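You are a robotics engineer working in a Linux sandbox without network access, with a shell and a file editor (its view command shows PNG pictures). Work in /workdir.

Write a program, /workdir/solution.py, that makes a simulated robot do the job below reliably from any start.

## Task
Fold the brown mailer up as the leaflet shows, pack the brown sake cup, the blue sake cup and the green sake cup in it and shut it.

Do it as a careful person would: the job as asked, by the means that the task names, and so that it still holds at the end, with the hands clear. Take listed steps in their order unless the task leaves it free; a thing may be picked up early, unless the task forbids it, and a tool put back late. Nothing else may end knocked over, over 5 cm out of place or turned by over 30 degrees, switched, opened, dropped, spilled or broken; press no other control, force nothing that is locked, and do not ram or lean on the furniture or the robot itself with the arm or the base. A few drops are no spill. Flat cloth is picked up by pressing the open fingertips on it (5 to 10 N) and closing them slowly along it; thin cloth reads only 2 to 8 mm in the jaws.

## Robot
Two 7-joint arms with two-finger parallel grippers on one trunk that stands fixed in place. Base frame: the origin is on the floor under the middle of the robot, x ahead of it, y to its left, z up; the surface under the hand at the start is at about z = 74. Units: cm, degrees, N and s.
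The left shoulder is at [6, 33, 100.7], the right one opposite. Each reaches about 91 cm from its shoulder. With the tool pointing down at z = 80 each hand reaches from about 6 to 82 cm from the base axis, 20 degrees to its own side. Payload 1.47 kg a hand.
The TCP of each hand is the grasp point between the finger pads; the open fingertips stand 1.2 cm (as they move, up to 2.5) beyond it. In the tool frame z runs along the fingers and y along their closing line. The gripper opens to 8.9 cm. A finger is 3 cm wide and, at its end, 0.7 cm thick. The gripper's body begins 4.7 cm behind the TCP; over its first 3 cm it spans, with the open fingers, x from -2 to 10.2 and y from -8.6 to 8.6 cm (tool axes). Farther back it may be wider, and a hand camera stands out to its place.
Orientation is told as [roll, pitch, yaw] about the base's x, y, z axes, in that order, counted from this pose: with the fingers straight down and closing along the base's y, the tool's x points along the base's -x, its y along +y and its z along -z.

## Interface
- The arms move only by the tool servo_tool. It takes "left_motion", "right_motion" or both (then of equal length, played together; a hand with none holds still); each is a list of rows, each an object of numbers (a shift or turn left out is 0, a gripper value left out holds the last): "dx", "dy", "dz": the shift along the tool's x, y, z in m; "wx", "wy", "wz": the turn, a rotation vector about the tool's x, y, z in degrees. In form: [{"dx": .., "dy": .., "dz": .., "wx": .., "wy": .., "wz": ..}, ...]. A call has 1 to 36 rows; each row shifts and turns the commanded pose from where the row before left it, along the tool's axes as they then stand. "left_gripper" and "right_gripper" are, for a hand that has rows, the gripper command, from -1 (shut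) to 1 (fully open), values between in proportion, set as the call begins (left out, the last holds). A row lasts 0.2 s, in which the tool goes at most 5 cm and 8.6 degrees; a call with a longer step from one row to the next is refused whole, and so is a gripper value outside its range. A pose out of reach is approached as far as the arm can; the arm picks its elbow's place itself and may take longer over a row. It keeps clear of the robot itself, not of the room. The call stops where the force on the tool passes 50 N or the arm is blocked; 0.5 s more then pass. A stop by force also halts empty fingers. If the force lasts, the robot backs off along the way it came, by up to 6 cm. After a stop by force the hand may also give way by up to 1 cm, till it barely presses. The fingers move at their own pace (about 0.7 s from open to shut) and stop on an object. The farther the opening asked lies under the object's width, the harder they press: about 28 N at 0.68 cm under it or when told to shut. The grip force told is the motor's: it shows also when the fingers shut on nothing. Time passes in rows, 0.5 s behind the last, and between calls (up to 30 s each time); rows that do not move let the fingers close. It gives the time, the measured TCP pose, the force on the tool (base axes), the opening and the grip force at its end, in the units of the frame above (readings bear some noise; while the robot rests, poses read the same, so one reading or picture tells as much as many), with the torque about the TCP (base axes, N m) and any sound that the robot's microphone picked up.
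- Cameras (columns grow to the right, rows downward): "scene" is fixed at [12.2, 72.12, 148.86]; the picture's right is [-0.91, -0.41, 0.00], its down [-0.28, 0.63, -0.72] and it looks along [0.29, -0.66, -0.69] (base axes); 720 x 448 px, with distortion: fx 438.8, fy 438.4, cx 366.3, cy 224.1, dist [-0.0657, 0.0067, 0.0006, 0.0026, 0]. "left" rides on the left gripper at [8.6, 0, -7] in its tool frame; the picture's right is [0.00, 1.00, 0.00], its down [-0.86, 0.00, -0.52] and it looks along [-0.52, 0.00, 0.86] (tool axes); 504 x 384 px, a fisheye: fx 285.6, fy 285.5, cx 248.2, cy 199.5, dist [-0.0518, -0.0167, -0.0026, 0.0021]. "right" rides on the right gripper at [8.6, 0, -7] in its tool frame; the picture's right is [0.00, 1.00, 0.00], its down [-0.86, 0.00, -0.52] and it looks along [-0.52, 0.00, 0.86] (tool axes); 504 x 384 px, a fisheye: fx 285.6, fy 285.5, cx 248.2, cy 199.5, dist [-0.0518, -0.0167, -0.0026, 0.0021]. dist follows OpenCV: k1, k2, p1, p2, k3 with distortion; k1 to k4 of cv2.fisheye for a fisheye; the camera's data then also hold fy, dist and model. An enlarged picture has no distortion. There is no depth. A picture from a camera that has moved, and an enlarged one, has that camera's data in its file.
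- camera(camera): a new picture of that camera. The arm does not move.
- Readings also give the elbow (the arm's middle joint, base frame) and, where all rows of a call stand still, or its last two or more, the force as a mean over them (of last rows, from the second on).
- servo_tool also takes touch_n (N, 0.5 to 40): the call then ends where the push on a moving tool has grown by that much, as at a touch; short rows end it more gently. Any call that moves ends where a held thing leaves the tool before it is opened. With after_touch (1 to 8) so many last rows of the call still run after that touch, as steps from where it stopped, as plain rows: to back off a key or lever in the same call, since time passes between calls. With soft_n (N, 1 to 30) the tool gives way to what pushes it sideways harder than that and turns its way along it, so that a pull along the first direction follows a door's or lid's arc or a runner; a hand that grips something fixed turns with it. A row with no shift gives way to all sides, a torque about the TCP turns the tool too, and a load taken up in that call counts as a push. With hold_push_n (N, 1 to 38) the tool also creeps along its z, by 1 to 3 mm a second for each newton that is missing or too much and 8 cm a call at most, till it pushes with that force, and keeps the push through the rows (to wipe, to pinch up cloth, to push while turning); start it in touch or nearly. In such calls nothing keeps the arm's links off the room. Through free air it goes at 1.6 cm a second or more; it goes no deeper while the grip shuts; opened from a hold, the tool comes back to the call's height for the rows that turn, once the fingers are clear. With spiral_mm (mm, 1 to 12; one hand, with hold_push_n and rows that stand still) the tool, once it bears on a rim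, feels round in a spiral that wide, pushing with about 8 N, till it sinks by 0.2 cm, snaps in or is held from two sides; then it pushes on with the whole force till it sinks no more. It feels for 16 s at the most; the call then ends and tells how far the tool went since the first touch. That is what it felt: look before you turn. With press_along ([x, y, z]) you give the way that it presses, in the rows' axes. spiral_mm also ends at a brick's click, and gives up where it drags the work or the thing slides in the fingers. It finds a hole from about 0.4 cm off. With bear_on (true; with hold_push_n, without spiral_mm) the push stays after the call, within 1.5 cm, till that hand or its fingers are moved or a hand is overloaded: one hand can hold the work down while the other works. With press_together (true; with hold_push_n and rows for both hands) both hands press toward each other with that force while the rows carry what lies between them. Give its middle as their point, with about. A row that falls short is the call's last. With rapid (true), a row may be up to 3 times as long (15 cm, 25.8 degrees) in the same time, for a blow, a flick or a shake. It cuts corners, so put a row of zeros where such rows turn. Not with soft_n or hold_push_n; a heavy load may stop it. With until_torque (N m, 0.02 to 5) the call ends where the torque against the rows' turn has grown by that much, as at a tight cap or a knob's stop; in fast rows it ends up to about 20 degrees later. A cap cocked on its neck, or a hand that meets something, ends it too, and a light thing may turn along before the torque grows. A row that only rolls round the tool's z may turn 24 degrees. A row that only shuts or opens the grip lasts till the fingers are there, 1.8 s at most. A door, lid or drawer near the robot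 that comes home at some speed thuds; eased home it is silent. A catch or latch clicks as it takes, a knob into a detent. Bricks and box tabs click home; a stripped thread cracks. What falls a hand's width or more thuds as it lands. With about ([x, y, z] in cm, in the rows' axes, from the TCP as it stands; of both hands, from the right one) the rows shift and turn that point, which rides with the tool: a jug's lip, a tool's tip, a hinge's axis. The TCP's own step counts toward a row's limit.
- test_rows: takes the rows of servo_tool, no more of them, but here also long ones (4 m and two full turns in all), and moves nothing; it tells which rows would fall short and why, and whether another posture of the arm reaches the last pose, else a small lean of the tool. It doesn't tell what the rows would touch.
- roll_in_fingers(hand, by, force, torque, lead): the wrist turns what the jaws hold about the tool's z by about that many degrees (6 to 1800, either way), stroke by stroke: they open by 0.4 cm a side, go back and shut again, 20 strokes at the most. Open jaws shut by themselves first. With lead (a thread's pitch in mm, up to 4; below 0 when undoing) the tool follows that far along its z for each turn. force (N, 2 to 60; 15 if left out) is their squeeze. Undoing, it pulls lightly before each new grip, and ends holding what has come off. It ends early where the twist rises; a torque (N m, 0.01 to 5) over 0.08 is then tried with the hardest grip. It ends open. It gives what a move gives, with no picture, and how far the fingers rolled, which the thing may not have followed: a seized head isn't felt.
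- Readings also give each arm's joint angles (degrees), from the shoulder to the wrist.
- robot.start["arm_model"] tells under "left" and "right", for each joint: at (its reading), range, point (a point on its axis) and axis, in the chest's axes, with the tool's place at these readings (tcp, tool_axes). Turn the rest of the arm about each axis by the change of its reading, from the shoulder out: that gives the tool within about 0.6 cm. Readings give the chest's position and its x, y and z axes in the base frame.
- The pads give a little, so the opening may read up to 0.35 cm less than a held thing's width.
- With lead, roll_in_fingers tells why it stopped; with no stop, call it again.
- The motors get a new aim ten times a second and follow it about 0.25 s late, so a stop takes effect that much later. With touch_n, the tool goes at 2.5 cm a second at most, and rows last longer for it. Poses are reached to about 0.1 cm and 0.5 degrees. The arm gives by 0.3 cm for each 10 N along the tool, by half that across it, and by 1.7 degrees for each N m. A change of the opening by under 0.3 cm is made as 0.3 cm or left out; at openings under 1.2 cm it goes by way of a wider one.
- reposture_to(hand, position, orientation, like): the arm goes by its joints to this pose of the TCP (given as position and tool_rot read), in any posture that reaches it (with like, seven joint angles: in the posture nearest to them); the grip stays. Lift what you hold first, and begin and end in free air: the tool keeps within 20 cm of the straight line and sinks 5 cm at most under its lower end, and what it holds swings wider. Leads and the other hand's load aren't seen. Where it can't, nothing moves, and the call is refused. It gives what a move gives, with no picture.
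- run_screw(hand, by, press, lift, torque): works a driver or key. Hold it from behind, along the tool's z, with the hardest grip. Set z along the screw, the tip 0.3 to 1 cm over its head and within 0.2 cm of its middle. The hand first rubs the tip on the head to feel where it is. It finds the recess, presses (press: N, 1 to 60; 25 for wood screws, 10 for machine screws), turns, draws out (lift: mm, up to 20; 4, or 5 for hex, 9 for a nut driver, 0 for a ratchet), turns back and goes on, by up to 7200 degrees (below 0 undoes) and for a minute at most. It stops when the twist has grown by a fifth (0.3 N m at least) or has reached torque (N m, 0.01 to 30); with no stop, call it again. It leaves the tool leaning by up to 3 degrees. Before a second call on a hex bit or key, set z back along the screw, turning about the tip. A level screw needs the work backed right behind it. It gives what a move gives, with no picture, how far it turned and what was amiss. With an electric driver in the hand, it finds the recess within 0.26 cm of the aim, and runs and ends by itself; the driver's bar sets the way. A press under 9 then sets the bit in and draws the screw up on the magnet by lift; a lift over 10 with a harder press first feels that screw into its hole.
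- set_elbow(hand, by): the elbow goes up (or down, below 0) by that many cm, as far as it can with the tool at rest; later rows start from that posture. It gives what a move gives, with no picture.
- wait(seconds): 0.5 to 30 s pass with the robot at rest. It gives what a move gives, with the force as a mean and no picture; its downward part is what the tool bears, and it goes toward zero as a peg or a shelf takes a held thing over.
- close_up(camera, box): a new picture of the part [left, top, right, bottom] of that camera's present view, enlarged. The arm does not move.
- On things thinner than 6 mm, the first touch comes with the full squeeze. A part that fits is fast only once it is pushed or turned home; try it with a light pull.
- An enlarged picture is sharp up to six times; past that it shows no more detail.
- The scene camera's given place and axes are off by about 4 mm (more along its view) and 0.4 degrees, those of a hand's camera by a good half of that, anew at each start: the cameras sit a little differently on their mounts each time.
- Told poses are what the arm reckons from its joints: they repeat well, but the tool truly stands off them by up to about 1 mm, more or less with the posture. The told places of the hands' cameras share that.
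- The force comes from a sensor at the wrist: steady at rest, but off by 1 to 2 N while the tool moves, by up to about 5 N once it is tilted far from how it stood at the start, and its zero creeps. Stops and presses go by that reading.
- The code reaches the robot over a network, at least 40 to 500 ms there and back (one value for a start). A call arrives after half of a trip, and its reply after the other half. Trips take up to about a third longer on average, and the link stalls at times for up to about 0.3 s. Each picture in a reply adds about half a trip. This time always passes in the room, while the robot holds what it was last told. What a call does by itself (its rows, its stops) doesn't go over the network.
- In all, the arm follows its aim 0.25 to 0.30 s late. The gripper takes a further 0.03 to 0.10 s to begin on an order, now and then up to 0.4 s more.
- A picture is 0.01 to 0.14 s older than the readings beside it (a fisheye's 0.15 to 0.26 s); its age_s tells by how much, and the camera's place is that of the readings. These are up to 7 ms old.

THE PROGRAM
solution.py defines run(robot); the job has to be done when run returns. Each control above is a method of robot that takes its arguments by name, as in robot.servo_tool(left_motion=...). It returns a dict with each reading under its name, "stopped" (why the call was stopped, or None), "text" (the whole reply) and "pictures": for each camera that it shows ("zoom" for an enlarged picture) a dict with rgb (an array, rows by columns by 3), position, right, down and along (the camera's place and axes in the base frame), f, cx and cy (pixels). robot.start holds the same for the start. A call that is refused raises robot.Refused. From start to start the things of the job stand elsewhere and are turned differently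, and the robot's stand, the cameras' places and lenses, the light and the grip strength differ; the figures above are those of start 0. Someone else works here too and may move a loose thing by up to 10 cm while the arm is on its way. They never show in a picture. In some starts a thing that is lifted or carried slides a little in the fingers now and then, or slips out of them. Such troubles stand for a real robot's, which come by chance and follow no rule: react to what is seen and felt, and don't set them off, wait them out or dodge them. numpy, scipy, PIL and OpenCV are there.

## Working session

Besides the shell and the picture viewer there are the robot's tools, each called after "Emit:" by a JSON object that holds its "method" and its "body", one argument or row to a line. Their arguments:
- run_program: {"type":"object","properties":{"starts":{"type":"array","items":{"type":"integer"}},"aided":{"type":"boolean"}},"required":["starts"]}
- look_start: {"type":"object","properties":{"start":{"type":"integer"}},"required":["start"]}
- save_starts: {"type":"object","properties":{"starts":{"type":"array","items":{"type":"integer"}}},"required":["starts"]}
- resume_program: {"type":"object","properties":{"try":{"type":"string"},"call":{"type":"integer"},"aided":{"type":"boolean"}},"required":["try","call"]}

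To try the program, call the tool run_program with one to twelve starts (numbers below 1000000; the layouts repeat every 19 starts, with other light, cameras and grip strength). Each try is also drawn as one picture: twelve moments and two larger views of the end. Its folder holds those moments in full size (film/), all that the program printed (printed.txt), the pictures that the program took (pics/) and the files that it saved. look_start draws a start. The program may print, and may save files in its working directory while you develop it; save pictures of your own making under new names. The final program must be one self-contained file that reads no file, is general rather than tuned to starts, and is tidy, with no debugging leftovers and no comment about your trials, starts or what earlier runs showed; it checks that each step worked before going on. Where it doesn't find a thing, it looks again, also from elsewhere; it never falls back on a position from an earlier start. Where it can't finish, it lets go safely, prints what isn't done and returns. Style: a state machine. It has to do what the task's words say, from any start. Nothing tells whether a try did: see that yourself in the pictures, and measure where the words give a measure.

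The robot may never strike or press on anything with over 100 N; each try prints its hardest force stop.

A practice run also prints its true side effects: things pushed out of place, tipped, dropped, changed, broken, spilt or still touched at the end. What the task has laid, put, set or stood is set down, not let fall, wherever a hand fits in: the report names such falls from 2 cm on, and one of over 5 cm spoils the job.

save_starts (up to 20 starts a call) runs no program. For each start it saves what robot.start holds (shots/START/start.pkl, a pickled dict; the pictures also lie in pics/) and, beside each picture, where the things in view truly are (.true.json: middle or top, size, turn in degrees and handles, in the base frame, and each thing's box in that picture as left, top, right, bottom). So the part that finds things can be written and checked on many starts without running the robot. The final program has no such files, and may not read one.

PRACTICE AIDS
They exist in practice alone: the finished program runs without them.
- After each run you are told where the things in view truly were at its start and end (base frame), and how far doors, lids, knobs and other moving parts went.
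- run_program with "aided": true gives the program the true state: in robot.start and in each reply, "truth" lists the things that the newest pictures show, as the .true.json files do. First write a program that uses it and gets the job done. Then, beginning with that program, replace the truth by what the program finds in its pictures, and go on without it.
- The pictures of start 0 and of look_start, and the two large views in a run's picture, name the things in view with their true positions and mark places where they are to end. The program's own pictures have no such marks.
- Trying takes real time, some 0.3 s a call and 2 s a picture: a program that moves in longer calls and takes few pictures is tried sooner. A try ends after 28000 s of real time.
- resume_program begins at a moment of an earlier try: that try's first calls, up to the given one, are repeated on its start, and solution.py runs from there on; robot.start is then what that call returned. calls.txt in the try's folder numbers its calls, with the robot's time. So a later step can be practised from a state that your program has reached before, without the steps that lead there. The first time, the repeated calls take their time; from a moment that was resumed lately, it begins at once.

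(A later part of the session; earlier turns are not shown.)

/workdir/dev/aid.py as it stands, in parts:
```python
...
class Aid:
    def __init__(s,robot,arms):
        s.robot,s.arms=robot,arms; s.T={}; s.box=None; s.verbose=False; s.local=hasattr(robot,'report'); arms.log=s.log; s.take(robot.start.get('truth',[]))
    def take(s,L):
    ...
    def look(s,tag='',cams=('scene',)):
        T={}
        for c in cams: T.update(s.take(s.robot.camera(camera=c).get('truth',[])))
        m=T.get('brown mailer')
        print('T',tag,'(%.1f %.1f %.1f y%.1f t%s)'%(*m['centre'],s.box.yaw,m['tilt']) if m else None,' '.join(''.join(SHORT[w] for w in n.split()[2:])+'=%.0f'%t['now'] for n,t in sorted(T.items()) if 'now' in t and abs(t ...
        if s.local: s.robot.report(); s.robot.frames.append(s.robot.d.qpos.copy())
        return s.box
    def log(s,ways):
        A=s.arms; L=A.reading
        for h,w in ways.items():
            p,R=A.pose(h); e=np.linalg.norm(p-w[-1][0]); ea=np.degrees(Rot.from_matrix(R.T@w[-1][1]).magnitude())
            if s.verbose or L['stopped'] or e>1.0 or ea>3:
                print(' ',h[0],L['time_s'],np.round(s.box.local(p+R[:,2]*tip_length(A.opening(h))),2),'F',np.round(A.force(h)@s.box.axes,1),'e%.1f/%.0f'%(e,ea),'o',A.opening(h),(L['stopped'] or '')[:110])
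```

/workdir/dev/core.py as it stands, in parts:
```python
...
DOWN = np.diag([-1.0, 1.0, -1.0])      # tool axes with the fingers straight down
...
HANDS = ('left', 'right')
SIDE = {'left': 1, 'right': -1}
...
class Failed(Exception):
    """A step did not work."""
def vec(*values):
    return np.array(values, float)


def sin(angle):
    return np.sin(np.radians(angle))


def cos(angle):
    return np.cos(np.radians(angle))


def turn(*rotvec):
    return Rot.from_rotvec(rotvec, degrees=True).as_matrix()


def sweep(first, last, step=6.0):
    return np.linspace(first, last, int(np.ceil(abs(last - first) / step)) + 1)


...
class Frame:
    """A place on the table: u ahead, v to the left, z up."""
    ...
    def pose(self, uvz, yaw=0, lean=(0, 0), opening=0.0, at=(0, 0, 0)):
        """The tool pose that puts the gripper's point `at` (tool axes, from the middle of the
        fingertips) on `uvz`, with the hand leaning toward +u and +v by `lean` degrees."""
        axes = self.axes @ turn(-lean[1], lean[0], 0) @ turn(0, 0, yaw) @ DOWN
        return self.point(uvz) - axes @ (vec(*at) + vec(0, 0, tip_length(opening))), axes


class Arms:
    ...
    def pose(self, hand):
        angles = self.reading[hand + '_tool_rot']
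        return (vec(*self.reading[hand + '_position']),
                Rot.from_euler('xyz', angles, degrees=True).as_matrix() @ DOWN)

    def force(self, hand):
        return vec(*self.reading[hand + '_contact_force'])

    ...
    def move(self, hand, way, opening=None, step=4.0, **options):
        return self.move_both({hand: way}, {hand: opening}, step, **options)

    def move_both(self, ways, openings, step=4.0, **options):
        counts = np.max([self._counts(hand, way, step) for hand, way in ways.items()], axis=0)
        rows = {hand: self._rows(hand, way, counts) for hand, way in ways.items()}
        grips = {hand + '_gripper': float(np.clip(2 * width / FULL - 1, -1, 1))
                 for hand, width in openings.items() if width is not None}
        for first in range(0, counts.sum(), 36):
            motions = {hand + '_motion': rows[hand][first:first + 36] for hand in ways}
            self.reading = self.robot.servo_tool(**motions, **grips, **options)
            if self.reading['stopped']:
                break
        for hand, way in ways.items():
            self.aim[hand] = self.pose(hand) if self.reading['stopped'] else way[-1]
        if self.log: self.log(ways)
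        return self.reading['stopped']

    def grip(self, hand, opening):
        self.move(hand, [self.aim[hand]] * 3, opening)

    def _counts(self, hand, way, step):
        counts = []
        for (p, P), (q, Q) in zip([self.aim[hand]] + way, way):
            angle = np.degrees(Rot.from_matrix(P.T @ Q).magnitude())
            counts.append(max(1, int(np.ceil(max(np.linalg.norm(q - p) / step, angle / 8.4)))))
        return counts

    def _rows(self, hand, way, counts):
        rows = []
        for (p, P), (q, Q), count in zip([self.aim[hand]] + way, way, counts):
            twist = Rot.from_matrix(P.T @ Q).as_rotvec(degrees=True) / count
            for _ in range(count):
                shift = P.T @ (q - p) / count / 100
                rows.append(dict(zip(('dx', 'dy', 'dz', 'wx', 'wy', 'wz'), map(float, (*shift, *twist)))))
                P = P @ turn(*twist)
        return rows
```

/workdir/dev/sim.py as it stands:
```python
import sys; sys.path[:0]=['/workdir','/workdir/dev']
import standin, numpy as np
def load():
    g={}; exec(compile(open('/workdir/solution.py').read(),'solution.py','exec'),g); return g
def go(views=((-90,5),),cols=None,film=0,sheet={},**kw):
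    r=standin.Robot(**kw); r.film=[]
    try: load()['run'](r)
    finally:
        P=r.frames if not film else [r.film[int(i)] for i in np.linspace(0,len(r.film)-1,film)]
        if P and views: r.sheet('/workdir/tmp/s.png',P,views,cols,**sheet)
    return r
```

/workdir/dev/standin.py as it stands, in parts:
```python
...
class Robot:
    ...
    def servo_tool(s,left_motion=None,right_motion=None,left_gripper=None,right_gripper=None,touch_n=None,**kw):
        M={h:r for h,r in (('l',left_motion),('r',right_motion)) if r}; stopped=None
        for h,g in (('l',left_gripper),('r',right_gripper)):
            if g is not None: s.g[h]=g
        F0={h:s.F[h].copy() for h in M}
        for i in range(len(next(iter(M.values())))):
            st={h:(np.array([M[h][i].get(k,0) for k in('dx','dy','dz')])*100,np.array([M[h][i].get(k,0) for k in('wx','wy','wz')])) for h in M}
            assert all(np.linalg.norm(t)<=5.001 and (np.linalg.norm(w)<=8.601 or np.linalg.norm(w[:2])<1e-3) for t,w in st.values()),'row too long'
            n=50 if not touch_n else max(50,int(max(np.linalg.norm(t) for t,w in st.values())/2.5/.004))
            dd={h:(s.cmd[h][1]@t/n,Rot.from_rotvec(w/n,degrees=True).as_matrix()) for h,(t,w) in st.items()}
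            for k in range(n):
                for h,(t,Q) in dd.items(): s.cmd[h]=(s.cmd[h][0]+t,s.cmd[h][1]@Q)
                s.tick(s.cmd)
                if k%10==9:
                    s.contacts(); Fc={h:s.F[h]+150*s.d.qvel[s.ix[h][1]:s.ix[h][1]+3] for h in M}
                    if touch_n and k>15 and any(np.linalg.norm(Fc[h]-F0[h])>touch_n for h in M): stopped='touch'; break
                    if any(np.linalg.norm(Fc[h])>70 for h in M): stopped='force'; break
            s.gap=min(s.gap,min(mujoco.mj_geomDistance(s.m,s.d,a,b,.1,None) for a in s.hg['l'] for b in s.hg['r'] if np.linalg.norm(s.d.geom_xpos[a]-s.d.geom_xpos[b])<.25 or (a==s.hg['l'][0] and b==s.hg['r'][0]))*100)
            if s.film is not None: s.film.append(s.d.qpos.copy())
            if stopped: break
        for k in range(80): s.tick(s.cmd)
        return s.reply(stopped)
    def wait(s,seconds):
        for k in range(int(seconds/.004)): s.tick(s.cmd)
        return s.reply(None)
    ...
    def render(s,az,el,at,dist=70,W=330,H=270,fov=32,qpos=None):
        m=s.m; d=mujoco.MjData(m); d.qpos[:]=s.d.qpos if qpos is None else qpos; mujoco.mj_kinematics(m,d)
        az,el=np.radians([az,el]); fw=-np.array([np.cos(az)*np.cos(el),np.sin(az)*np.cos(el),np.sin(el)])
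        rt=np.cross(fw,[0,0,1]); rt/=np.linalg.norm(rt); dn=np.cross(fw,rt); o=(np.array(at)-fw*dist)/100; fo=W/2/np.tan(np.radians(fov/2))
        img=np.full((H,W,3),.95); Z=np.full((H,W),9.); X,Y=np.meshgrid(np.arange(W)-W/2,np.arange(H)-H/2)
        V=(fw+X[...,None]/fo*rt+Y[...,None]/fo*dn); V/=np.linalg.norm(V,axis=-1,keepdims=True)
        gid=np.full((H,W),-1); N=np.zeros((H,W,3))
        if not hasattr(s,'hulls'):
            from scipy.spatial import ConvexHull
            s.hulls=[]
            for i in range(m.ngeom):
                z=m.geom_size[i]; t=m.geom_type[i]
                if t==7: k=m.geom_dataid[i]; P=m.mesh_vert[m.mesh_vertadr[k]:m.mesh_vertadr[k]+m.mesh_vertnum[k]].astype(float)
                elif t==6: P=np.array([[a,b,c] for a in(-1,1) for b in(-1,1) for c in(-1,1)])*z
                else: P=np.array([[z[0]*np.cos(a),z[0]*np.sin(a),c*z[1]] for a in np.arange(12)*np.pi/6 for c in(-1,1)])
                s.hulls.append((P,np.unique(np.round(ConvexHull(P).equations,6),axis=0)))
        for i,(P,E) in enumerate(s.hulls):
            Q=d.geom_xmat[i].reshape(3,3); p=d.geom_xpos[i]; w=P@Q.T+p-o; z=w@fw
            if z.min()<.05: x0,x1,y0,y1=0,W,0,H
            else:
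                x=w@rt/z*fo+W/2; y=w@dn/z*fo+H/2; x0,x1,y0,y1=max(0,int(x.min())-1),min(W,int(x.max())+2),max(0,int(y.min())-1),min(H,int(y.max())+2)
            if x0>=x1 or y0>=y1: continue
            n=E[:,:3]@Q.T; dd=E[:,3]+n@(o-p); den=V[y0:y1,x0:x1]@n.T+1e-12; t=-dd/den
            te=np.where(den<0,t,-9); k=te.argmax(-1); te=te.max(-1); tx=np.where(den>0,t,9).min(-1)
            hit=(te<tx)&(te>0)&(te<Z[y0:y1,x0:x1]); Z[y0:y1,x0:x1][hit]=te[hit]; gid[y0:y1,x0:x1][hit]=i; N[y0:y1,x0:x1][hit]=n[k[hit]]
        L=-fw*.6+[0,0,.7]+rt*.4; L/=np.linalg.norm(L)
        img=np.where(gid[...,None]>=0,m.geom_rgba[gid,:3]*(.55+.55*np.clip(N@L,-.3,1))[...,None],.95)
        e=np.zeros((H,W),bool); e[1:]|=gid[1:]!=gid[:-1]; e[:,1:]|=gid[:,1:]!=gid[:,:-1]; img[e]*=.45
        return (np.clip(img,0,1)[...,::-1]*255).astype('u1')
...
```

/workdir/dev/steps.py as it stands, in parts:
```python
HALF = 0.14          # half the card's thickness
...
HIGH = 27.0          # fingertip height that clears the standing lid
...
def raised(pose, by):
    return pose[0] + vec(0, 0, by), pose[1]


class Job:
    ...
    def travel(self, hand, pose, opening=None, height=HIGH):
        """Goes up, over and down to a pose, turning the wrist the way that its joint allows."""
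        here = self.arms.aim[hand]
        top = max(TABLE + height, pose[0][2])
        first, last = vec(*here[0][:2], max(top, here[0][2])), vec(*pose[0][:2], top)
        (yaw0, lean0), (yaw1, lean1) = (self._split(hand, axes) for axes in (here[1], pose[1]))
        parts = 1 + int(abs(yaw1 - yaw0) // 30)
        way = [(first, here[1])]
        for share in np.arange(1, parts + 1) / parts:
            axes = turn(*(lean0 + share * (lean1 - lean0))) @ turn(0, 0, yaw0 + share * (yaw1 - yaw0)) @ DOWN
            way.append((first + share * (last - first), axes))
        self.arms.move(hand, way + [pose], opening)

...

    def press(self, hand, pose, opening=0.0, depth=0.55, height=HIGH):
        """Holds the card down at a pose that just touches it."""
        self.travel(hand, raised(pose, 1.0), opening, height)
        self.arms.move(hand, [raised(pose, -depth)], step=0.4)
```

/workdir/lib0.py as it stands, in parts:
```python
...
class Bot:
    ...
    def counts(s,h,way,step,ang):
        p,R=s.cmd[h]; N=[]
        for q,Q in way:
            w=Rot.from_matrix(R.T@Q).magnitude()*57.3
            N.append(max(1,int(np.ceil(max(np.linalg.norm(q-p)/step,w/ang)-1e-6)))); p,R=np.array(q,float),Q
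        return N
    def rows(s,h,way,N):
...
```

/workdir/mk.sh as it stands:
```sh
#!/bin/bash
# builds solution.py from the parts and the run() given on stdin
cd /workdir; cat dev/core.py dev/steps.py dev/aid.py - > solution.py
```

```bash
cd /workdir && sed -i "s/s.local=hasattr(robot,'report')/s.local='touch' in vars(robot)/" dev/aid.py && ./mk.sh <<'EOF'
def run(robot):
    j=Job(robot); A=j.arms; aid=Aid(robot,A); B=aid.box; aid.verbose=True
    j.travel('right',B.pose((-5,-30,25)))
    hold=lambda F,z: F.pose((4.6,0,z),180,(30,0),8.9,at=(1.5,0,0))
    j.press('left',hold(B,0.28),8.9,depth=0.25)
    print(A.reading['left_joint angles']); aid.look('pressed')
    G=Frame(36,16,0)
    A.move('left',[hold(G,0.03)],step=1)
    B=aid.look('dragged')
    A.move('left',[hold(G,1.0)],step=1); A.move('left',[hold(B,1.0),hold(B,-0.35)],step=0.5)
    print(A.reading['left_joint angles'])
    v=3; L=6.3
    def P(r,th,dz=0,back=0,lean=0): return B.pose((-5.15-r*cos(th)-HALF*sin(th)-back,v,HALF+r*sin(th)-HALF*cos(th)+dz),0,(lean,0),at=(-1.5,0,0))
    j.travel('right',P(L+1.2,0,1),0,height=12); print(A.reading['right_joint angles'])
    A.move('right',[P(L+0.6,0,-0.06)],step=0.4)
    A.move('right',[P(L-0.7,0,-0.06)],step=0.2)
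    A.move('right',[P(L-0.7,t,-0.06) for t in sweep(5,60,5)],step=0.5); aid.look('60')
    A.move('right',[P(L,60,-1.2,1.0)],step=0.5); aid.look('rel')
    A.move('right',[P(L,t,-1.5) for t in sweep(55,90)]+[P(L-1.5,t,lean=-(t-90)/3.5) for t in sweep(96,160)],step=1); aid.look('160'); print(A.reading['right_joint angles'])
    A.move('right',[P(L-1.5,t,lean=-20) for t in sweep(160,70,12)],step=2); aid.look('rel')
EOF
python3 -c "
import sys; sys.path.insert(0,'dev')
import sim; sim.go(ctr=(33,18),yaw=-15,cols=3,views=((-120,15),),sheet=dict(fov=45))"
```

```text
  r 1.9 [ -5.   -30.    26.22] F [-0.  0.  0.] e0.0/0 o 8.9 
  l 8.4 [3.3  0.   2.03] F [0. 0. 0.] e0.0/0 o 8.9 
  l 9.6 [3.28 0.   1.03] F [0.6 0.  6.9] e0.2/0 o 8.93 
[]
T pressed (33.0 18.0 74.1 y-15.0 t0) 
   touch: l.padp|base=3.5 l.padm|base=3.5 | gap 10.0
  l 10.7 [ 6.42 -0.3   1.03] F [-3.1  0.1  6. ] e0.3/0 o 8.93 
T dragged (33.9 17.7 74.1 y-14.7 t0) 
   touch: l.padm|base=9.8 l.padp|b=18.4 l.padm|b=18.8 | gap 10.0
  l 11.2 [ 5.71 -0.29  1.75] F [-0. -0. -0.] e0.0/0 o 8.9 
  l 13.1 [3.26 0.   1.02] F [ 1.9  0.  17.4] e0.6/0 o 8.98 
[]
  r 16.2 [-14.15   3.     1.  ] F [ 0. -0.  0.] e0.0/0 o -0.0 
[]
  r 17.4 [-13.6   3.   -0. ] F [-1. -0.  2.] e0.1/0 o -0.0 
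  r 19.1 [-12.87   3.04   0.01] F [-12.    0.8   2.2] e0.6/0 o -0.0 
  r 21.8 [-9.69  3.    4.9 ] F [-2.4 -0.   1.3] e0.1/0 o -0.0 
T 60 (34.0 17.7 74.1 y-14.9 t0) f=61
   touch: l.padp|base=8.8 l.padm|base=8.8 r.padp|table=4.3 r.padm|table=8.9 r.padp|f=6.4 r.padm|f=8.9 | gap 7.7
  r 22.7 [-11.09   2.95   4.32] F [-0.7  0.  -0.1] e0.0/0 o -0.0 
T rel (34.0 17.7 74.1 y-14.9 t0) f=46
   touch: l.padp|base=8.3 l.padm|base=8.4 r.padm|f=1.6 | gap 7.7
  r 26.8 [-2.28  2.97  1.58] F [-1.9 -0.2  5.7] e0.2/0 o -0.0 
T 160 (34.0 17.7 74.1 y-14.9 t0) f=157 Lfe=-89 Rfe=-89
   touch: l.padp|base=8.3 l.padm|base=8.4 r.padm|f=10.6 r.padp|f=7.7 | gap 0.0
[]
  r 29.0 [-8.46  2.96  4.09] F [-0. -0. -0.] e0.0/0 o -0.0 
T rel (34.0 17.7 74.1 y-14.9 t0) f=90 Lfe=-45 Rfe=-45
   touch: l.padp|base=8.3 l.padm|base=8.3 r.padp|f=2.1 r.padm|f=3.8 | gap 0.0
```

Emit:
{"method": "run_program", "body": {
  "starts": [0],
  "aided": true
}}

```text
start 0: the program ran to its end; ended at 35 s after 19 calls; force stops 0; side effects: cup box is still touched; picture: runs/014_start0/film.png
truly, at the start (base frame, cm): brown mailer middle [34.2, 15.7, 74.1], turned -75.0 degrees; sake cup middle [47.5, -21.8, 76.8], turned -96.0 degrees; brown mailer inside top [34.6, 15.8, 74.3], turned -75.0 degrees; sake cup middle [39.0, -20.9, 76.8], turned -96.0 degrees; sake cup middle [30.6, -19.9, 76.8], turned -96.0 degrees; brown mailer right back ear middle [45.1, 6.4, 74.1], turned to 0.0 degrees (shut 90.0, open 0.0); brown mailer back wall middle [42.2, 17.8, 74.1], turned to -0.0 degrees (shut 90.0, open 0.0); brown mailer right lid wing middle [52.9, 9.3, 74.1], turned to 0.0 degrees (shut 90.0, open 0.0); brown mailer lid middle [50.1, 19.9, 74.1], turned to -0.0 degrees (shut 90.0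, open 0.0); brown mailer right outer wall middle [37.6, 3.1, 74.1], turned to -0.0 degrees (shut 90.0, open 0.0); order board middle [39.0, -20.9, 74.4], turned -96.0 degrees; brown mailer right wall top middle [38.5, -0.3, 74.1], turned to -0.0 degrees (shut 90.0, open 0.0); brown mailer right inner wall middle [39.4, -3.5, 74.1], turned to -0.0 degrees (shut 90.0, open 0.0); brown mailer tuck flap middle [57.6, 22.0, 74.1], turned to -0.0 degrees (shut 90.0, open 0.0); brown mailer right front ear middle [29.4, 2.2, 74.1], turned to -0.0 degrees (shut 90.0, open 0.0); brown mailer front wall middle [26.2, 13.5, 74.1], turned to 0.0 degrees (shut 90.0, open 0.0)
truly, at the end (base frame, cm): brown mailer middle [36.4, 15.9, 74.1], turned -82.0 degrees; sake cup middle [47.5, -21.8, 76.8], turned -96.0 degrees; brown mailer inside top [36.8, 15.9, 74.3], turned -82.0 degrees; sake cup middle [39.0, -20.9, 76.8], turned -96.0 degrees; sake cup middle [30.6, -19.9, 76.8], turned -96.0 degrees; brown mailer back wall middle [44.7, 17.0, 74.1], turned to -0.0 degrees (shut 90.0, open 0.0); brown mailer front wall middle [28.2, 14.7, 74.2], turned to 0.4 degrees (shut 90.0, open 0.0); brown mailer left front ear middle [26.7, 26.4, 74.2], turned to -0.0 degrees (shut 90.0, open 0.0); brown mailer right back ear middle [46.1, 5.3, 74.2], turned to 0.1 degrees (shut 90.0, open 0.0); brown mailer left back ear middle [42.9, 28.6, 74.2], turned to 0.1 degrees (shut 90.0, open 0.0); brown mailer lid middle [52.7, 18.1, 74.2], turned to 0.3 degrees (shut 90.0, open 0.0); brown mailer right outer wall middle [38.2, 3.0, 74.2], turned to 0.0 degrees (shut 90.0, open 0.0); brown mailer left outer wall middle [34.6, 28.7, 74.2], turned to 0.0 degrees (shut 90.0, open 0.0); brown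 mailer right front ear middle [30.0, 3.1, 74.2], turned to 0.0 degrees (shut 90.0, open 0.0); brown mailer right wall top middle [38.7, -0.5, 74.2], turned to -0.0 degrees (shut 90.0, open 0.0); brown mailer left wall top middle [34.2, 32.2, 74.2], turned to -0.0 degrees (shut 90.0, open 0.0)
truly, parts that move: brown mailer right back ear turns from 90 (shut) to 0 (open) degrees: 0 at the start, 0 to 0.1 on the way, 0.1 at the end; brown mailer back wall turns from 90 (shut) to 0 (open) degrees: -0 at the start, -0 to 11.5 on the way, -0 at the end; brown mailer right lid wing turns from 90 (shut) to 0 (open) degrees: 0 at the start, 0 to 0 on the way, 0 at the end; brown mailer lid turns from 90 (shut) to 0 (open) degrees: -0 at the start, -0 to 0.3 on the way, 0.3 at the end; brown mailer right outer wall turns from 90 (shut) to 0 (open) degrees: -0 at the start, -0 to 2.2 on the way, 0 at the end; brown mailer right wall top turns from 90 (shut) to 0 (open) degrees: -0 at the start, -0 to -0 on the way, -0 at the end; brown mailer right inner wall turns from 90 (shut) to 0 (open) degrees: -0 at the start, -0 to -0 on the way, -0 at the end; brown mailer tuck flap turns from 90 (shut) to 0 (open) degrees: -0 at the start, -0 to -0 on the way, -0 at the end
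  r 1.6 [ -5.04 -30.01  26.18] F [0.1 0.1 0.2] e0.1/0 o 8.88 
  l 9.3 [3.28 0.03 2.03] F [-0.2  0.5  0. ] e0.0/0 o 8.88 
  l 10.8 [3.29 0.02 1.03] F [-1.7  1.5  6.6] e0.3/0 o 8.92 
[18.8, 19.9, -0.5, 129.3, 18.9, 57.9, 19.3]
T pressed (34.2 15.6 74.1 y15.0 t0) 
  l 12.3 [ 5.08 -0.94  1.04] F [-1.   2.2  6. ] e0.3/0 o 8.92 
T dragged (35.3 15.6 74.1 y11.0 t0) 
  l 13.4 [ 3.99 -0.35  1.79] F [-0.1  0.2  0.2] e0.1/0 o 8.88 
  l 15.1 [ 3.25 -0.02  1.  ] F [-3.7  2.5 15. ] e0.6/0 o 8.92 
[21.0, 22.4, -2.1, 125.2, 17.4, 60.3, 17.5]
  r 19.2 [-14.16   3.     0.96] F [-0.  -0.1  0.1] e0.0/0 o 0.0 
[99.6, 27.7, -27.1, 118.5, 19.8, 38.3, -131.7]
  r 20.8 [-13.52   2.97  -0.01] F [ 0.7 -0.4  1.7] e0.1/0 o 0.0 
  r 22.9 [-12.65   3.06  -0.01] F [-6.9 -0.8  5.3] e0.4/0 o 0.0 
  r 25.9 [-10.58   3.41   4.72] F [-12.9   3.2   1.5] e1.1/1 o 0.0 
T 60 (36.9 15.8 75.2 y9.0 t12) b=12 f=13 Lout=2 Rout=2
  r 27.4 [-12.6    2.59   4.34] F [ 0.2  0.1 -0.2] e0.1/0 o 0.0 
T rel (36.4 15.9 74.1 y8.0 t0) 
  r 32.2 [-3.26  2.71  1.44] F [ 0.4 -0.3  0.2] e0.1/0 o 0.0 
T 160 (36.4 15.9 74.1 y8.0 t0) 
[103.7, 36.9, -38.1, 115.2, 9.7, 25.1, -125.9]
  r 35.0 [-9.57  2.38  4.08] F [0.3 0.3 0.3] e0.1/0 o 0.0 
T rel (36.4 15.9 74.1 y8.0 t0)
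```

```bash
cd /workdir && python3 - <<'EOF'
import json,glob,numpy as np
for s in range(19):
    T={}
    for f in glob.glob(f'shots/{s}/**/*.true.json',recursive=True):
        d=json.load(open(f)); d=d if isinstance(d,list) else d.get('things',d)
        for t in d: T[t['name']]=t
    m=T.get('brown mailer'); b=T.get('order board')
    if m and b:
        a=np.radians(b['yaw']+90); print(s,m['centre'][:2],round(m['yaw']+90),'| board',b['centre'][:2],round(b['yaw']+90),'maxy %.1f'%(b['centre'][1]+5.5*abs(np.cos(a))+13*abs(np.sin(a))))
EOF
cat >> dev/steps.py <<'EOF'

    def centre_blank(self, goal):
        """Slides the flat blank to the work place, a fingertip in each notch between ear and wing."""
        def cage(frame, hand, v, z):
            return frame.pose((12.3, SIDE[hand] * v, z), 90 * SIDE[hand] + 180 * SIDE[hand], at=(1.5 * -1, 0, 0))
        box = self.box
        for hand in HANDS:
            self.travel(hand, cage(box, hand, 12.6, 1.5), 0.0, height=15)
        self.arms.move_both({hand: [cage(box, hand, 12.6, -0.04)] for hand in HANDS}, {}, step=0.4)
        shares = np.arange(1, 7) / 6
        frames = [Frame(*(box.origin + s * (goal.origin - box.origin))[:2], box.yaw + s * (goal.yaw - box.yaw)) for s in shares]
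        self.arms.move_both({hand: [cage(f, hand, 12.1, -0.04) for f in [box] + frames] for hand in HANDS}, {}, step=0.6)
        self.arms.move_both({hand: [cage(goal, hand, 12.6, 0.0), cage(goal, hand, 13, 6)] for hand in HANDS}, {}, step=2)
EOF
./mk.sh <<'EOF'
def run(robot):
    j=Job(robot); A=j.arms; aid=Aid(robot,A); j.box=B=aid.box
    j.centre_blank(Frame(37,16,0)); B=j.box=aid.look('centred')
    aid.verbose=True
    v=0; L=6.3; v=3
    def P(r,th,dz=0,back=0,lean=0): return B.pose((-5.15-r*cos(th)-HALF*sin(th)-back,v,HALF+r*sin(th)-HALF*cos(th)+dz),0,(lean,0),at=(-1.5,0,0))
    j.travel('right',P(L+1.2,0,1),0,height=12)
    hold=lambda u,z: B.pose((u,2,z),180,(30,0),8.9,at=(1.5,0,0))
    j.press('left',hold(-1,0.28),8.9,depth=1.0,height=10)
    A.move('right',[P(L+0.6,0,-0.06)],step=0.4)
    A.move('right',[P(L-0.7,0,-0.06)],step=0.2)
    for a,b in ((5,10),(15,20),(25,40),(45,60)):
        A.move('right',[P(L-0.7,t,-0.06) for t in sweep(a,b,5)],step=0.5); aid.look(b)
    A.move('right',[P(L,60,-1.2,4.0)],step=0.5); aid.look('rel')
    A.move('left',[hold(-1,1.5),hold(4.6,1.3)],step=2);A.move('left',[hold(4.6,-0.5)],step=0.5)
    A.move('right',[P(L,25,-1.5,1)]+[P(L,t,-1.5) for t in sweep(25,90)],step=1); aid.look('90')
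    for a,b in ((96,130),(135,150),(155,160)):
        A.move('right',[P(L-1.5,t,lean=-(t-90)/3.5) for t in sweep(a,b)],step=1); aid.look(b)
    A.move('right',[P(L-1.5,t,lean=-20) for t in sweep(160,70,12)],step=2); aid.look('rel')
EOF
python3 -c "
import sys; sys.path.insert(0,'dev')
import sim; sim.go(ctr=(31,19),yaw=-30,cols=4,views=((-120,15),),sheet=dict(fov=45))" | grep -v "^  [lr] "
```

```text
0 [34.2, 15.7] 15 | board [39.0, -20.9] -6 maxy -14.1
1 [35.0, 20.1] 12 | board [37.9, -19.5] -1 maxy -13.8
2 [37.4, 18.8] -1 | board [39.4, -21.7] 8 maxy -14.4
3 [36.3, 18.4] -28 | board [35.6, -21.2] 4 maxy -14.8
4 [33.2, 16.2] -9 | board [38.0, -21.5] -2 maxy -15.5
5 [32.7, 15.8] -19 | board [41.4, -20.2] 0 maxy -14.7
7 [35.8, 18.7] -24 | board [36.3, -20.2] 0 maxy -14.7
8 [39.8, 15.3] 15 | board [37.4, -21.3] 4 maxy -14.9
9 [35.7, 16.9] -19 | board [35.5, -20.1] -5 maxy -13.5
10 [32.0, 15.6] 11 | board [39.6, -20.5] 0 maxy -15.0
11 [36.8, 14.9] -9 | board [37.4, -21.6] 3 maxy -15.4
12 [34.0, 19.1] 7 | board [36.5, -21.4] 7 maxy -14.4
13 [33.5, 17.3] -21 | board [39.0, -21.4] -2 maxy -15.4
14 [30.3, 17.7] -11 | board [38.2, -20.4] 3 maxy -14.2
15 [40.1, 16.0] 11 | board [35.5, -20.6] -7 maxy -13.6
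16 [39.1, 15.5] -31 | board [40.8, -20.4] -1 maxy -14.7
17 [36.1, 17.2] 14 | board [38.1, -21.1] 3 maxy -14.9
T centred (36.6 17.9 74.1 y-4.2 t0) 
   touch: l.padp|table=10.3 l.padm|table=13.2 r.padp|table=6.2 r.padm|table=32.0 r.padm|Rlidw=2.1 l.padp|Llidw=1.5 l.padm|Lbe=2.0 | gap 10.0
T 10 (36.6 17.9 74.1 y-4.2 t0) f=9
   touch: l.padp|base=14.1 l.padm|base=14.1 r.padp|table=8.0 r.padm|table=9.3 r.padp|f=6.8 r.padm|f=6.8 | gap 0.0
T 20 (36.7 17.9 74.1 y-4.2 t0) f=18
   touch: l.padp|base=13.1 l.padm|base=13.1 r.padp|f=6.3 r.padm|f=6.9 | gap 0.0
T 40 (36.7 17.9 74.1 y-4.2 t0) f=43
   touch: l.padp|base=13.1 l.padm|base=13.1 r.padp|f=7.9 r.padm|f=8.6 | gap 3.8
T 60 (36.7 17.9 74.1 y-4.2 t0) f=62
   touch: l.padp|base=13.1 l.padm|base=13.1 r.padp|f=1.6 r.padm|f=2.5 | gap 0.0
T rel (36.7 17.9 74.1 y-4.2 t0) f=27
   touch: l.padp|base=13.0 l.padm|base=13.0 r.padp|f=0.4 r.padm|f=1.2 | gap 0.0
T 90 (36.7 17.9 74.1 y-4.2 t0) f=89
   touch: l.padp|base=11.0 l.padm|base=10.9 r.padp|f=0.8 r.padm|f=2.2 | gap 0.0
T 130 (36.7 17.9 74.1 y-4.2 t0) f=128
   touch: l.padp|base=10.2 l.padm|base=10.1 r.padp|f=1.0 r.padm|f=1.8 | gap -8.6
T 150 (36.7 17.9 74.1 y-4.3 t0) f=147 Lfe=-66 Rfe=-66
   touch: l.padp|base=10.1 l.padm|base=10.1 r.padp|f=8.3 r.padm|f=9.0 | gap 0.0
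T 160 (36.7 17.9 74.1 y-4.3 t0) f=158 Lfe=-90 Rfe=-90
   touch: l.padp|base=10.1 l.padm|base=10.1 r.padp|f=2.8 r.padm|f=3.5 | gap 0.0
T rel (36.7 17.9 74.1 y-4.3 t0) f=90 Lfe=-46 Rfe=-46
   touch: l.padp|base=10.1 l.padm|base=10.1 r.padp|f=2.7 r.padm|f=3.2 | gap 0.0
```

Emit:
{"method": "run_program", "body": {
  "starts": [0],
  "aided": true
}}

```text
start 0: the program ran to its end; ended at 72 s after 36 calls; force stops 1, the hardest at 50 N; side effects: none; picture: runs/015_start0/film.png
truly, at the start (base frame, cm): brown mailer middle [34.2, 15.7, 74.1], turned -75.0 degrees; sake cup middle [47.5, -21.8, 76.8], turned -96.0 degrees; brown mailer inside top [34.6, 15.8, 74.3], turned -75.0 degrees; sake cup middle [39.0, -20.9, 76.8], turned -96.0 degrees; sake cup middle [30.6, -19.9, 76.8], turned -96.0 degrees; brown mailer right back ear middle [45.1, 6.4, 74.1], turned to 0.0 degrees (shut 90.0, open 0.0); brown mailer back wall middle [42.2, 17.8, 74.1], turned to -0.0 degrees (shut 90.0, open 0.0); brown mailer right lid wing middle [52.9, 9.3, 74.1], turned to 0.0 degrees (shut 90.0, open 0.0); brown mailer lid middle [50.1, 19.9, 74.1], turned to -0.0 degrees (shut 90.0, open 0.0); brown mailer right outer wall middle [37.6, 3.1, 74.1], turned to -0.0 degrees (shut 90.0, open 0.0); order board middle [39.0, -20.9, 74.4], turned -96.0 degrees; brown mailer right wall top middle [38.5, -0.3, 74.1], turned to -0.0 degrees (shut 90.0, open 0.0); brown mailer right inner wall middle [39.4, -3.5, 74.1], turned to -0.0 degrees (shut 90.0, open 0.0); brown mailer tuck flap middle [57.6, 22.0, 74.1], turned to -0.0 degrees (shut 90.0, open 0.0); brown mailer right front ear middle [29.4, 2.2, 74.1], turned to -0.0 degrees (shut 90.0, open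 0.0); brown mailer front wall middle [26.2, 13.5, 74.1], turned to 0.0 degrees (shut 90.0, open 0.0)
truly, at the end (base frame, cm): brown mailer middle [37.0, 15.2, 74.2], turned -88.0 degrees; sake cup middle [47.5, -21.8, 76.8], turned -96.0 degrees; brown mailer inside top [37.4, 15.2, 74.3], turned -88.0 degrees; sake cup middle [39.0, -20.9, 76.8], turned -96.0 degrees; sake cup middle [30.6, -19.9, 76.8], turned -96.0 degrees; brown mailer back wall middle [45.3, 15.5, 74.2], turned to -0.0 degrees (shut 90.0, open 0.0); brown mailer front wall middle [28.7, 14.9, 74.2], turned to 0.1 degrees (shut 90.0, open 0.0); brown mailer left front ear middle [28.4, 26.7, 74.2], turned to 0.0 degrees (shut 90.0, open 0.0); brown mailer left back ear middle [44.7, 27.2, 74.2], turned to 0.0 degrees (shut 90.0, open 0.0); brown mailer left outer wall middle [36.5, 28.2, 74.2], turned to 0.0 degrees (shut 90.0, open 0.0); brown mailer lid middle [53.4, 15.7, 74.2], turned to -0.0 degrees (shut 90.0, open 0.0); brown mailer right back ear middle [45.5, 3.7, 74.2], turned to 0.0 degrees (shut 90.0, open 0.0); brown mailer left wall top middle [36.4, 31.7, 74.2], turned to 0.0 degrees (shut 90.0, open 0.0); brown mailer right outer wall middle [37.4, 2.2, 74.2], turned to 0.1 degrees (shut 90.0, open 0.0); brown mailer left lid wing middle [53.0, 26.7, 74.2], turned to 0.0 degrees (shut 90.0, open 0.0); brown mailer right front ear middle [29.2, 3.2, 74.2], turned to 0.0 degrees (shut 90.0, open 0.0)
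truly, parts that move: brown mailer right back ear turns from 90 (shut) to 0 (open) degrees: 0 at the start, 0 to 0 on the way, 0 at the end; brown mailer back wall turns from 90 (shut) to 0 (open) degrees: -0 at the start, -0 to -0 on the way, -0 at the end; brown mailer right lid wing turns from 90 (shut) to 0 (open) degrees: 0 at the start, 0 to 0 on the way, 0 at the end; brown mailer lid turns from 90 (shut) to 0 (open) degrees: -0 at the start, -0 to -0 on the way, -0 at the end; brown mailer right outer wall turns from 90 (shut) to 0 (open) degrees: -0 at the start, -0 to 0.1 on the way, 0.1 at the end; brown mailer right wall top turns from 90 (shut) to 0 (open) degrees: -0 at the start, -0 to -0 on the way, 0 at the end; brown mailer right inner wall turns from 90 (shut) to 0 (open) degrees: -0 at the start, -0 to -0 on the way, -0 at the end; brown mailer tuck flap turns from 90 (shut) to 0 (open) degrees: -0 at the start, -0 to -0 on the way, 0 at the end
T centred (36.7 15.2 74.2 y2.0 t0) 
  r 38.1 [-14.03   3.03   1.  ] F [-0.2  0.2  0.1] e0.1/0 o 0.0 
  l 41.8 [-2.36  2.02  1.78] F [-0.1  0.5  0.2] e0.2/0 o 8.88 
  l 43.5 [-2.32  1.99  0.99] F [-10.4   4.9  35.6] e1.0/0 o 8.92 
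  r 45.0 [-13.47   3.04  -0.01] F [-0.4 -0.8  2. ] e0.1/0 o 0.0 
  r 47.0 [-12.75   2.93  -0.01] F [0.4 0.2 0.1] e0.5/1 o 0.0 stopped in row 7 (left hand): the force on the tool passed its limit at 50 N (the readings are from after the 
  r 48.3 [-12.28   3.07   0.89] F [0.  0.1 0.1] e0.1/0 o 0.0 
T 10 (37.0 15.2 74.1 y2.0 t0) 
  r 49.6 [-12.37   3.12   1.83] F [0.  0.3 0.2] e0.2/0 o 0.0 
T 20 (37.0 15.2 74.1 y2.0 t0) 
  r 51.3 [-11.47   3.08   3.57] F [ 0.1  0.1 -0.2] e0.2/0 o 0.0 
T 40 (37.0 15.2 74.1 y2.0 t0) 
  r 53.1 [-9.96  3.12  4.92] F [0.1 0.1 0. ] e0.2/0 o 0.0 
T 60 (37.0 15.2 74.1 y2.0 t0) 
  r 55.8 [-14.33   3.1    4.33] F [ 0.3  0.1 -0.1] e0.1/0 o 0.0 
T rel (37.0 15.2 74.1 y2.0 t0) 
  l 57.7 [3.1  2.01 2.99] F [-0.1  0.1  0. ] e1.0/1 o 8.88 
  l 59.2 [3.05 1.94 1.17] F [ 0.3  0.4 -0.1] e0.9/1 o 8.88 
  r 63.3 [-7.18  3.12  4.9 ] F [0.1 0.2 0.2] e0.1/0 o 0.0 
T 90 (37.0 15.2 74.2 y2.0 t0) 
  r 65.7 [-4.04  3.13  3.58] F [0.2 0.1 0.1] e0.1/0 o 0.0 
T 130 (37.0 15.2 74.2 y2.0 t0) 
  r 67.5 [-2.85  3.15  2.19] F [ 0.5 -0.2  0.5] e0.1/0 o 0.0 
T 150 (37.0 15.2 74.2 y2.0 t0) 
  r 68.9 [-2.47  3.15  1.34] F [ 0.4 -0.3  0.4] e0.2/0 o 0.0 
T 160 (37.0 15.2 74.2 y2.0 t0) 
  r 71.8 [-8.75  3.08  4.03] F [ 0.2 -0.   0.1] e0.1/0 o 0.0 
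T rel (37.0 15.2 74.2 y2.0 t0)
```

```bash
cd /workdir && python3 - <<'EOF'
s=open('dev/core.py').read()
s=s.replace("""        for hand, way in ways.items():
            self.aim[hand] = self.pose(hand) if self.reading['stopped'] else way[-1]
""","""        for hand, way in ways.items():
            self.aim[hand] = self.pose(hand) if self.reading['stopped'] else way[-1]
        if self.reading['stopped'] and 'touch_n' not in options:
            if self.log: self.log(ways)
            self.aim = {hand: self.pose(hand) for hand in HANDS}
            raise Failed('the arm was stopped: ' + self.reading['stopped'])
""")
s=s.replace("""            angle = np.degrees(Rot.from_matrix(P.T @ Q).magnitude())
            counts.append(max(1, int(np.ceil(max(np.linalg.norm(q - p) / step, angle / 8.4)))))
""","""            twist, length = Rot.from_matrix(P.T @ Q).as_rotvec(degrees=True), np.linalg.norm(q - p)
            most = 23.0 if length < 1e-6 and np.hypot(*twist[:2]) < 1e-6 else 8.4
            counts.append(max(1, int(np.ceil(max(length / step, np.linalg.norm(twist) / most)))))
""")
s=s.replace("""                rows.append(dict(zip(('dx', 'dy', 'dz', 'wx', 'wy', 'wz'), map(float, (*shift, *twist)))))
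""","""                values = (round(float(value), 8) for value in (*shift, *twist))
                rows.append(dict(zip(('dx', 'dy', 'dz', 'wx', 'wy', 'wz'), values)))
""")
open('dev/core.py','w').write(s)
s=open('dev/steps.py').read()
a=s.index("    def press(");b=s.index("    def centre_blank")
s=s[:a]+'''    def press(self, hand, pose, opening=0.0, push=(0, 0, -22), height=HIGH):
        """Holds the card down, from a pose that just touches it, with this push (box axes, N)."""
        arms = self.arms
        self.travel(hand, raised(pose, 1.0), opening, height)
        free = arms.force(hand)
        arms.move(hand, [raised(pose, -0.35)], step=0.4)
        for _ in range(4):
            missing = self.box.axes @ vec(*push) + arms.force(hand) - free
            if np.linalg.norm(missing) < 3.0:
                return
            place, axes = arms.aim[hand]
            arms.move(hand, [(place + np.clip(missing / (30, 30, 40), -0.4, 0.4), axes)])
        if (arms.force(hand) - free)[2] < 10:
            raise Failed('the holding hand found no support')

'''+s[b:]
a=s.index("        parts = 1 +");b=s.index("        self.arms.move(hand, way + [pose], opening)")
s=s[:a]+'''        length = np.linalg.norm(last - first)
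        spin = np.sign(yaw1 - yaw0) * max(0.0, abs(yaw1 - yaw0) - 2.0 * length - 20)
        way = [(first, here[1])]
        way += [(first, turn(*lean0) @ turn(0, 0, yaw) @ DOWN) for yaw in sweep(yaw0, yaw0 + spin, 90)[1:]]
        yaw0 += spin
        parts = 1 + int(abs(yaw1 - yaw0) // 30)
        for share in np.arange(1, parts + 1) / parts:
            axes = turn(*(lean0 + share * (lean1 - lean0))) @ turn(0, 0, yaw0 + share * (yaw1 - yaw0)) @ DOWN
            way.append((first + share * (last - first), axes))
'''+s[b:]
s=s.replace("12.1, -0.04","11.5, -0.04")
open('dev/steps.py','w').write(s)
s=open('dev/standin.py').read()
a=s.index("            s.gap=min(");b=s.index("            if s.film")
s=s[:a]+"            s.gap=min(s.gap,s.hand_gap())\n"+s[b:]
s=s.replace("    def wait(s,seconds):","""    def hand_gap(s):
        from scipy.spatial import cKDTree, ConvexHull
        if not hasattr(s,'cloud'):
            s.make_hulls(); s.cloud={}; rng=np.random.default_rng(0)
            for i in s.hg['l']+s.hg['r']:
                P=s.hulls[i][0]; H=ConvexHull(P); tri=P[H.simplices]; A=np.linalg.norm(np.cross(tri[:,1]-tri[:,0],tri[:,2]-tri[:,0]),axis=1)
                k=rng.choice(len(tri),int(A.sum()*5e3)+10,p=A/A.sum()); s.cloud[i]=np.vstack([P,(rng.dirichlet([1,1,1],len(k))[...,None]*tri[k]).sum(1)])
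        C={h:np.vstack([s.cloud[i]@s.d.geom_xmat[i].reshape(3,3).T+s.d.geom_xpos[i] for i in s.hg[h]]) for h in 'lr'}
        return min(10,cKDTree(C['l']).query(C['r'],distance_upper_bound=.1)[0].min()*100)
    def make_hulls(s):
        m=s.m
HULLS
    def wait(s,seconds):""")
a=s.index("        if not hasattr(s,'hulls'):");b=s.index("        for i,(P,E) in enumerate(s.hulls)")
blk=s[a:b]; s=s[:a]+"        s.make_hulls()\n"+s[b:]; s=s.replace("HULLS\n",blk)
open('dev/standin.py','w').write(s)
EOF
./mk.sh <<'EOF'
def run(robot):
    j=Job(robot); A=j.arms; aid=Aid(robot,A); j.box=B=aid.box
    j.centre_blank(Frame(37,16,0)); B=j.box=aid.look('centred')
    aid.verbose=True
    v=0; L=6.3; v=3
    def P(r,th,dz=0,back=0,lean=0): return B.pose((-5.15-r*cos(th)-HALF*sin(th)-back,v,HALF+r*sin(th)-HALF*cos(th)+dz),0,(lean,0),at=(-1.5,0,0))
    j.travel('right',P(L+1.2,0,1),0,height=12)
    hold=lambda u,z: B.pose((u,2,z),180,(30,0),8.9,at=(1.5,0,0))
    j.press('left',hold(-1,0.28),8.9,(-3,0,-25),height=10)
    A.move('right',[P(L+0.6,0,-0.06)],step=0.4)
    A.move('right',[P(L-0.7,0,-0.06)],step=0.2)
    for a,b in ((5,10),(15,20),(25,40),(45,60)):
        A.move('right',[P(L-0.7,t,-0.06) for t in sweep(a,b,5)],step=0.5); aid.look(b)
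    A.move('right',[P(L,60,-1.2,4.0)],step=0.5); aid.look('rel')
    j.press('left',hold(4.6,0.28),8.9,(0,0,-20),height=4)
    A.move('right',[P(L,25,-1.5,1)]+[P(L,t,-1.5) for t in sweep(25,90)],step=1); aid.look('90')
    for a,b in ((96,130),(135,150),(155,160)):
        A.move('right',[P(L-1.5,t,lean=-(t-90)/3.5) for t in sweep(a,b)],step=1); aid.look(b)
    A.move('right',[P(L-1.5,t,lean=-20) for t in sweep(160,70,12)],step=2); aid.look('rel')
EOF
python3 -c "
import sys; sys.path.insert(0,'dev')
import sim; sim.go(ctr=(31,19),yaw=-30,cols=4,views=((-120,15),),sheet=dict(fov=45))" | grep -v "^  [r] " | cut -c1-200 | head -14;  python3 -c "
import sys; sys.path.insert(0,'dev')
import sim; sim.go(ctr=(31,19),yaw=-30,views=())" | grep -o "gap.*" | xargs
```

```text
T centred (37.1 16.7 74.1 y-1.5 t0) 
   touch: l.padp|table=12.1 l.padm|table=13.1 r.padp|table=16.8 r.padm|table=34.0 r.padm|Rlidw=3.3 l.padp|Llidw=2.1 l.padm|Lbe=1.3 | gap 10.0
  l 27.2 [-2.3   2.    2.03] F [0. 0. 0.] e0.0/0 o 8.9 
  l 28.4 [-2.33  2.    1.03] F [1.  0.  9.7] e0.3/0 o 8.94 
  l 28.9 [-2.34  2.    1.02] F [ 3.8  0.  20.5] e0.7/0 o 9.0 
  l 29.4 [-2.35  2.    1.02] F [ 3.3 -0.  23.2] e0.8/0 o 9.04 
T 10 (37.2 16.7 74.1 y-1.5 t0) f=9
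   touch: l.padp|base=11.7 l.padm|base=11.7 r.padp|table=4.0 r.padm|table=5.2 r.padp|f=6.6 r.padm|f=6.9 | gap 4.2
T 20 (37.2 16.7 74.1 y-1.6 t0) f=18
   touch: l.padp|base=11.1 l.padm|base=11.1 r.padp|f=6.1 r.padm|f=6.9 | gap 4.0
T 40 (37.2 16.7 74.1 y-1.6 t0) f=43
   touch: l.padp|base=11.1 l.padm|base=11.1 r.padp|f=5.8 r.padm|f=7.7 | gap 3.8
T 60 (37.2 16.7 74.1 y-1.6 t0) f=62
   touch: l.padp|base=11.1 l.padm|base=11.1 r.padp|f=1.5 r.padm|f=2.7 | gap 2.7
gap 10.0 gap 4.2 gap 4.0 gap 3.8 gap 2.7 gap 2.8 gap 5.4 gap 4.2 gap 4.0 gap 3.5 gap 3.5
```

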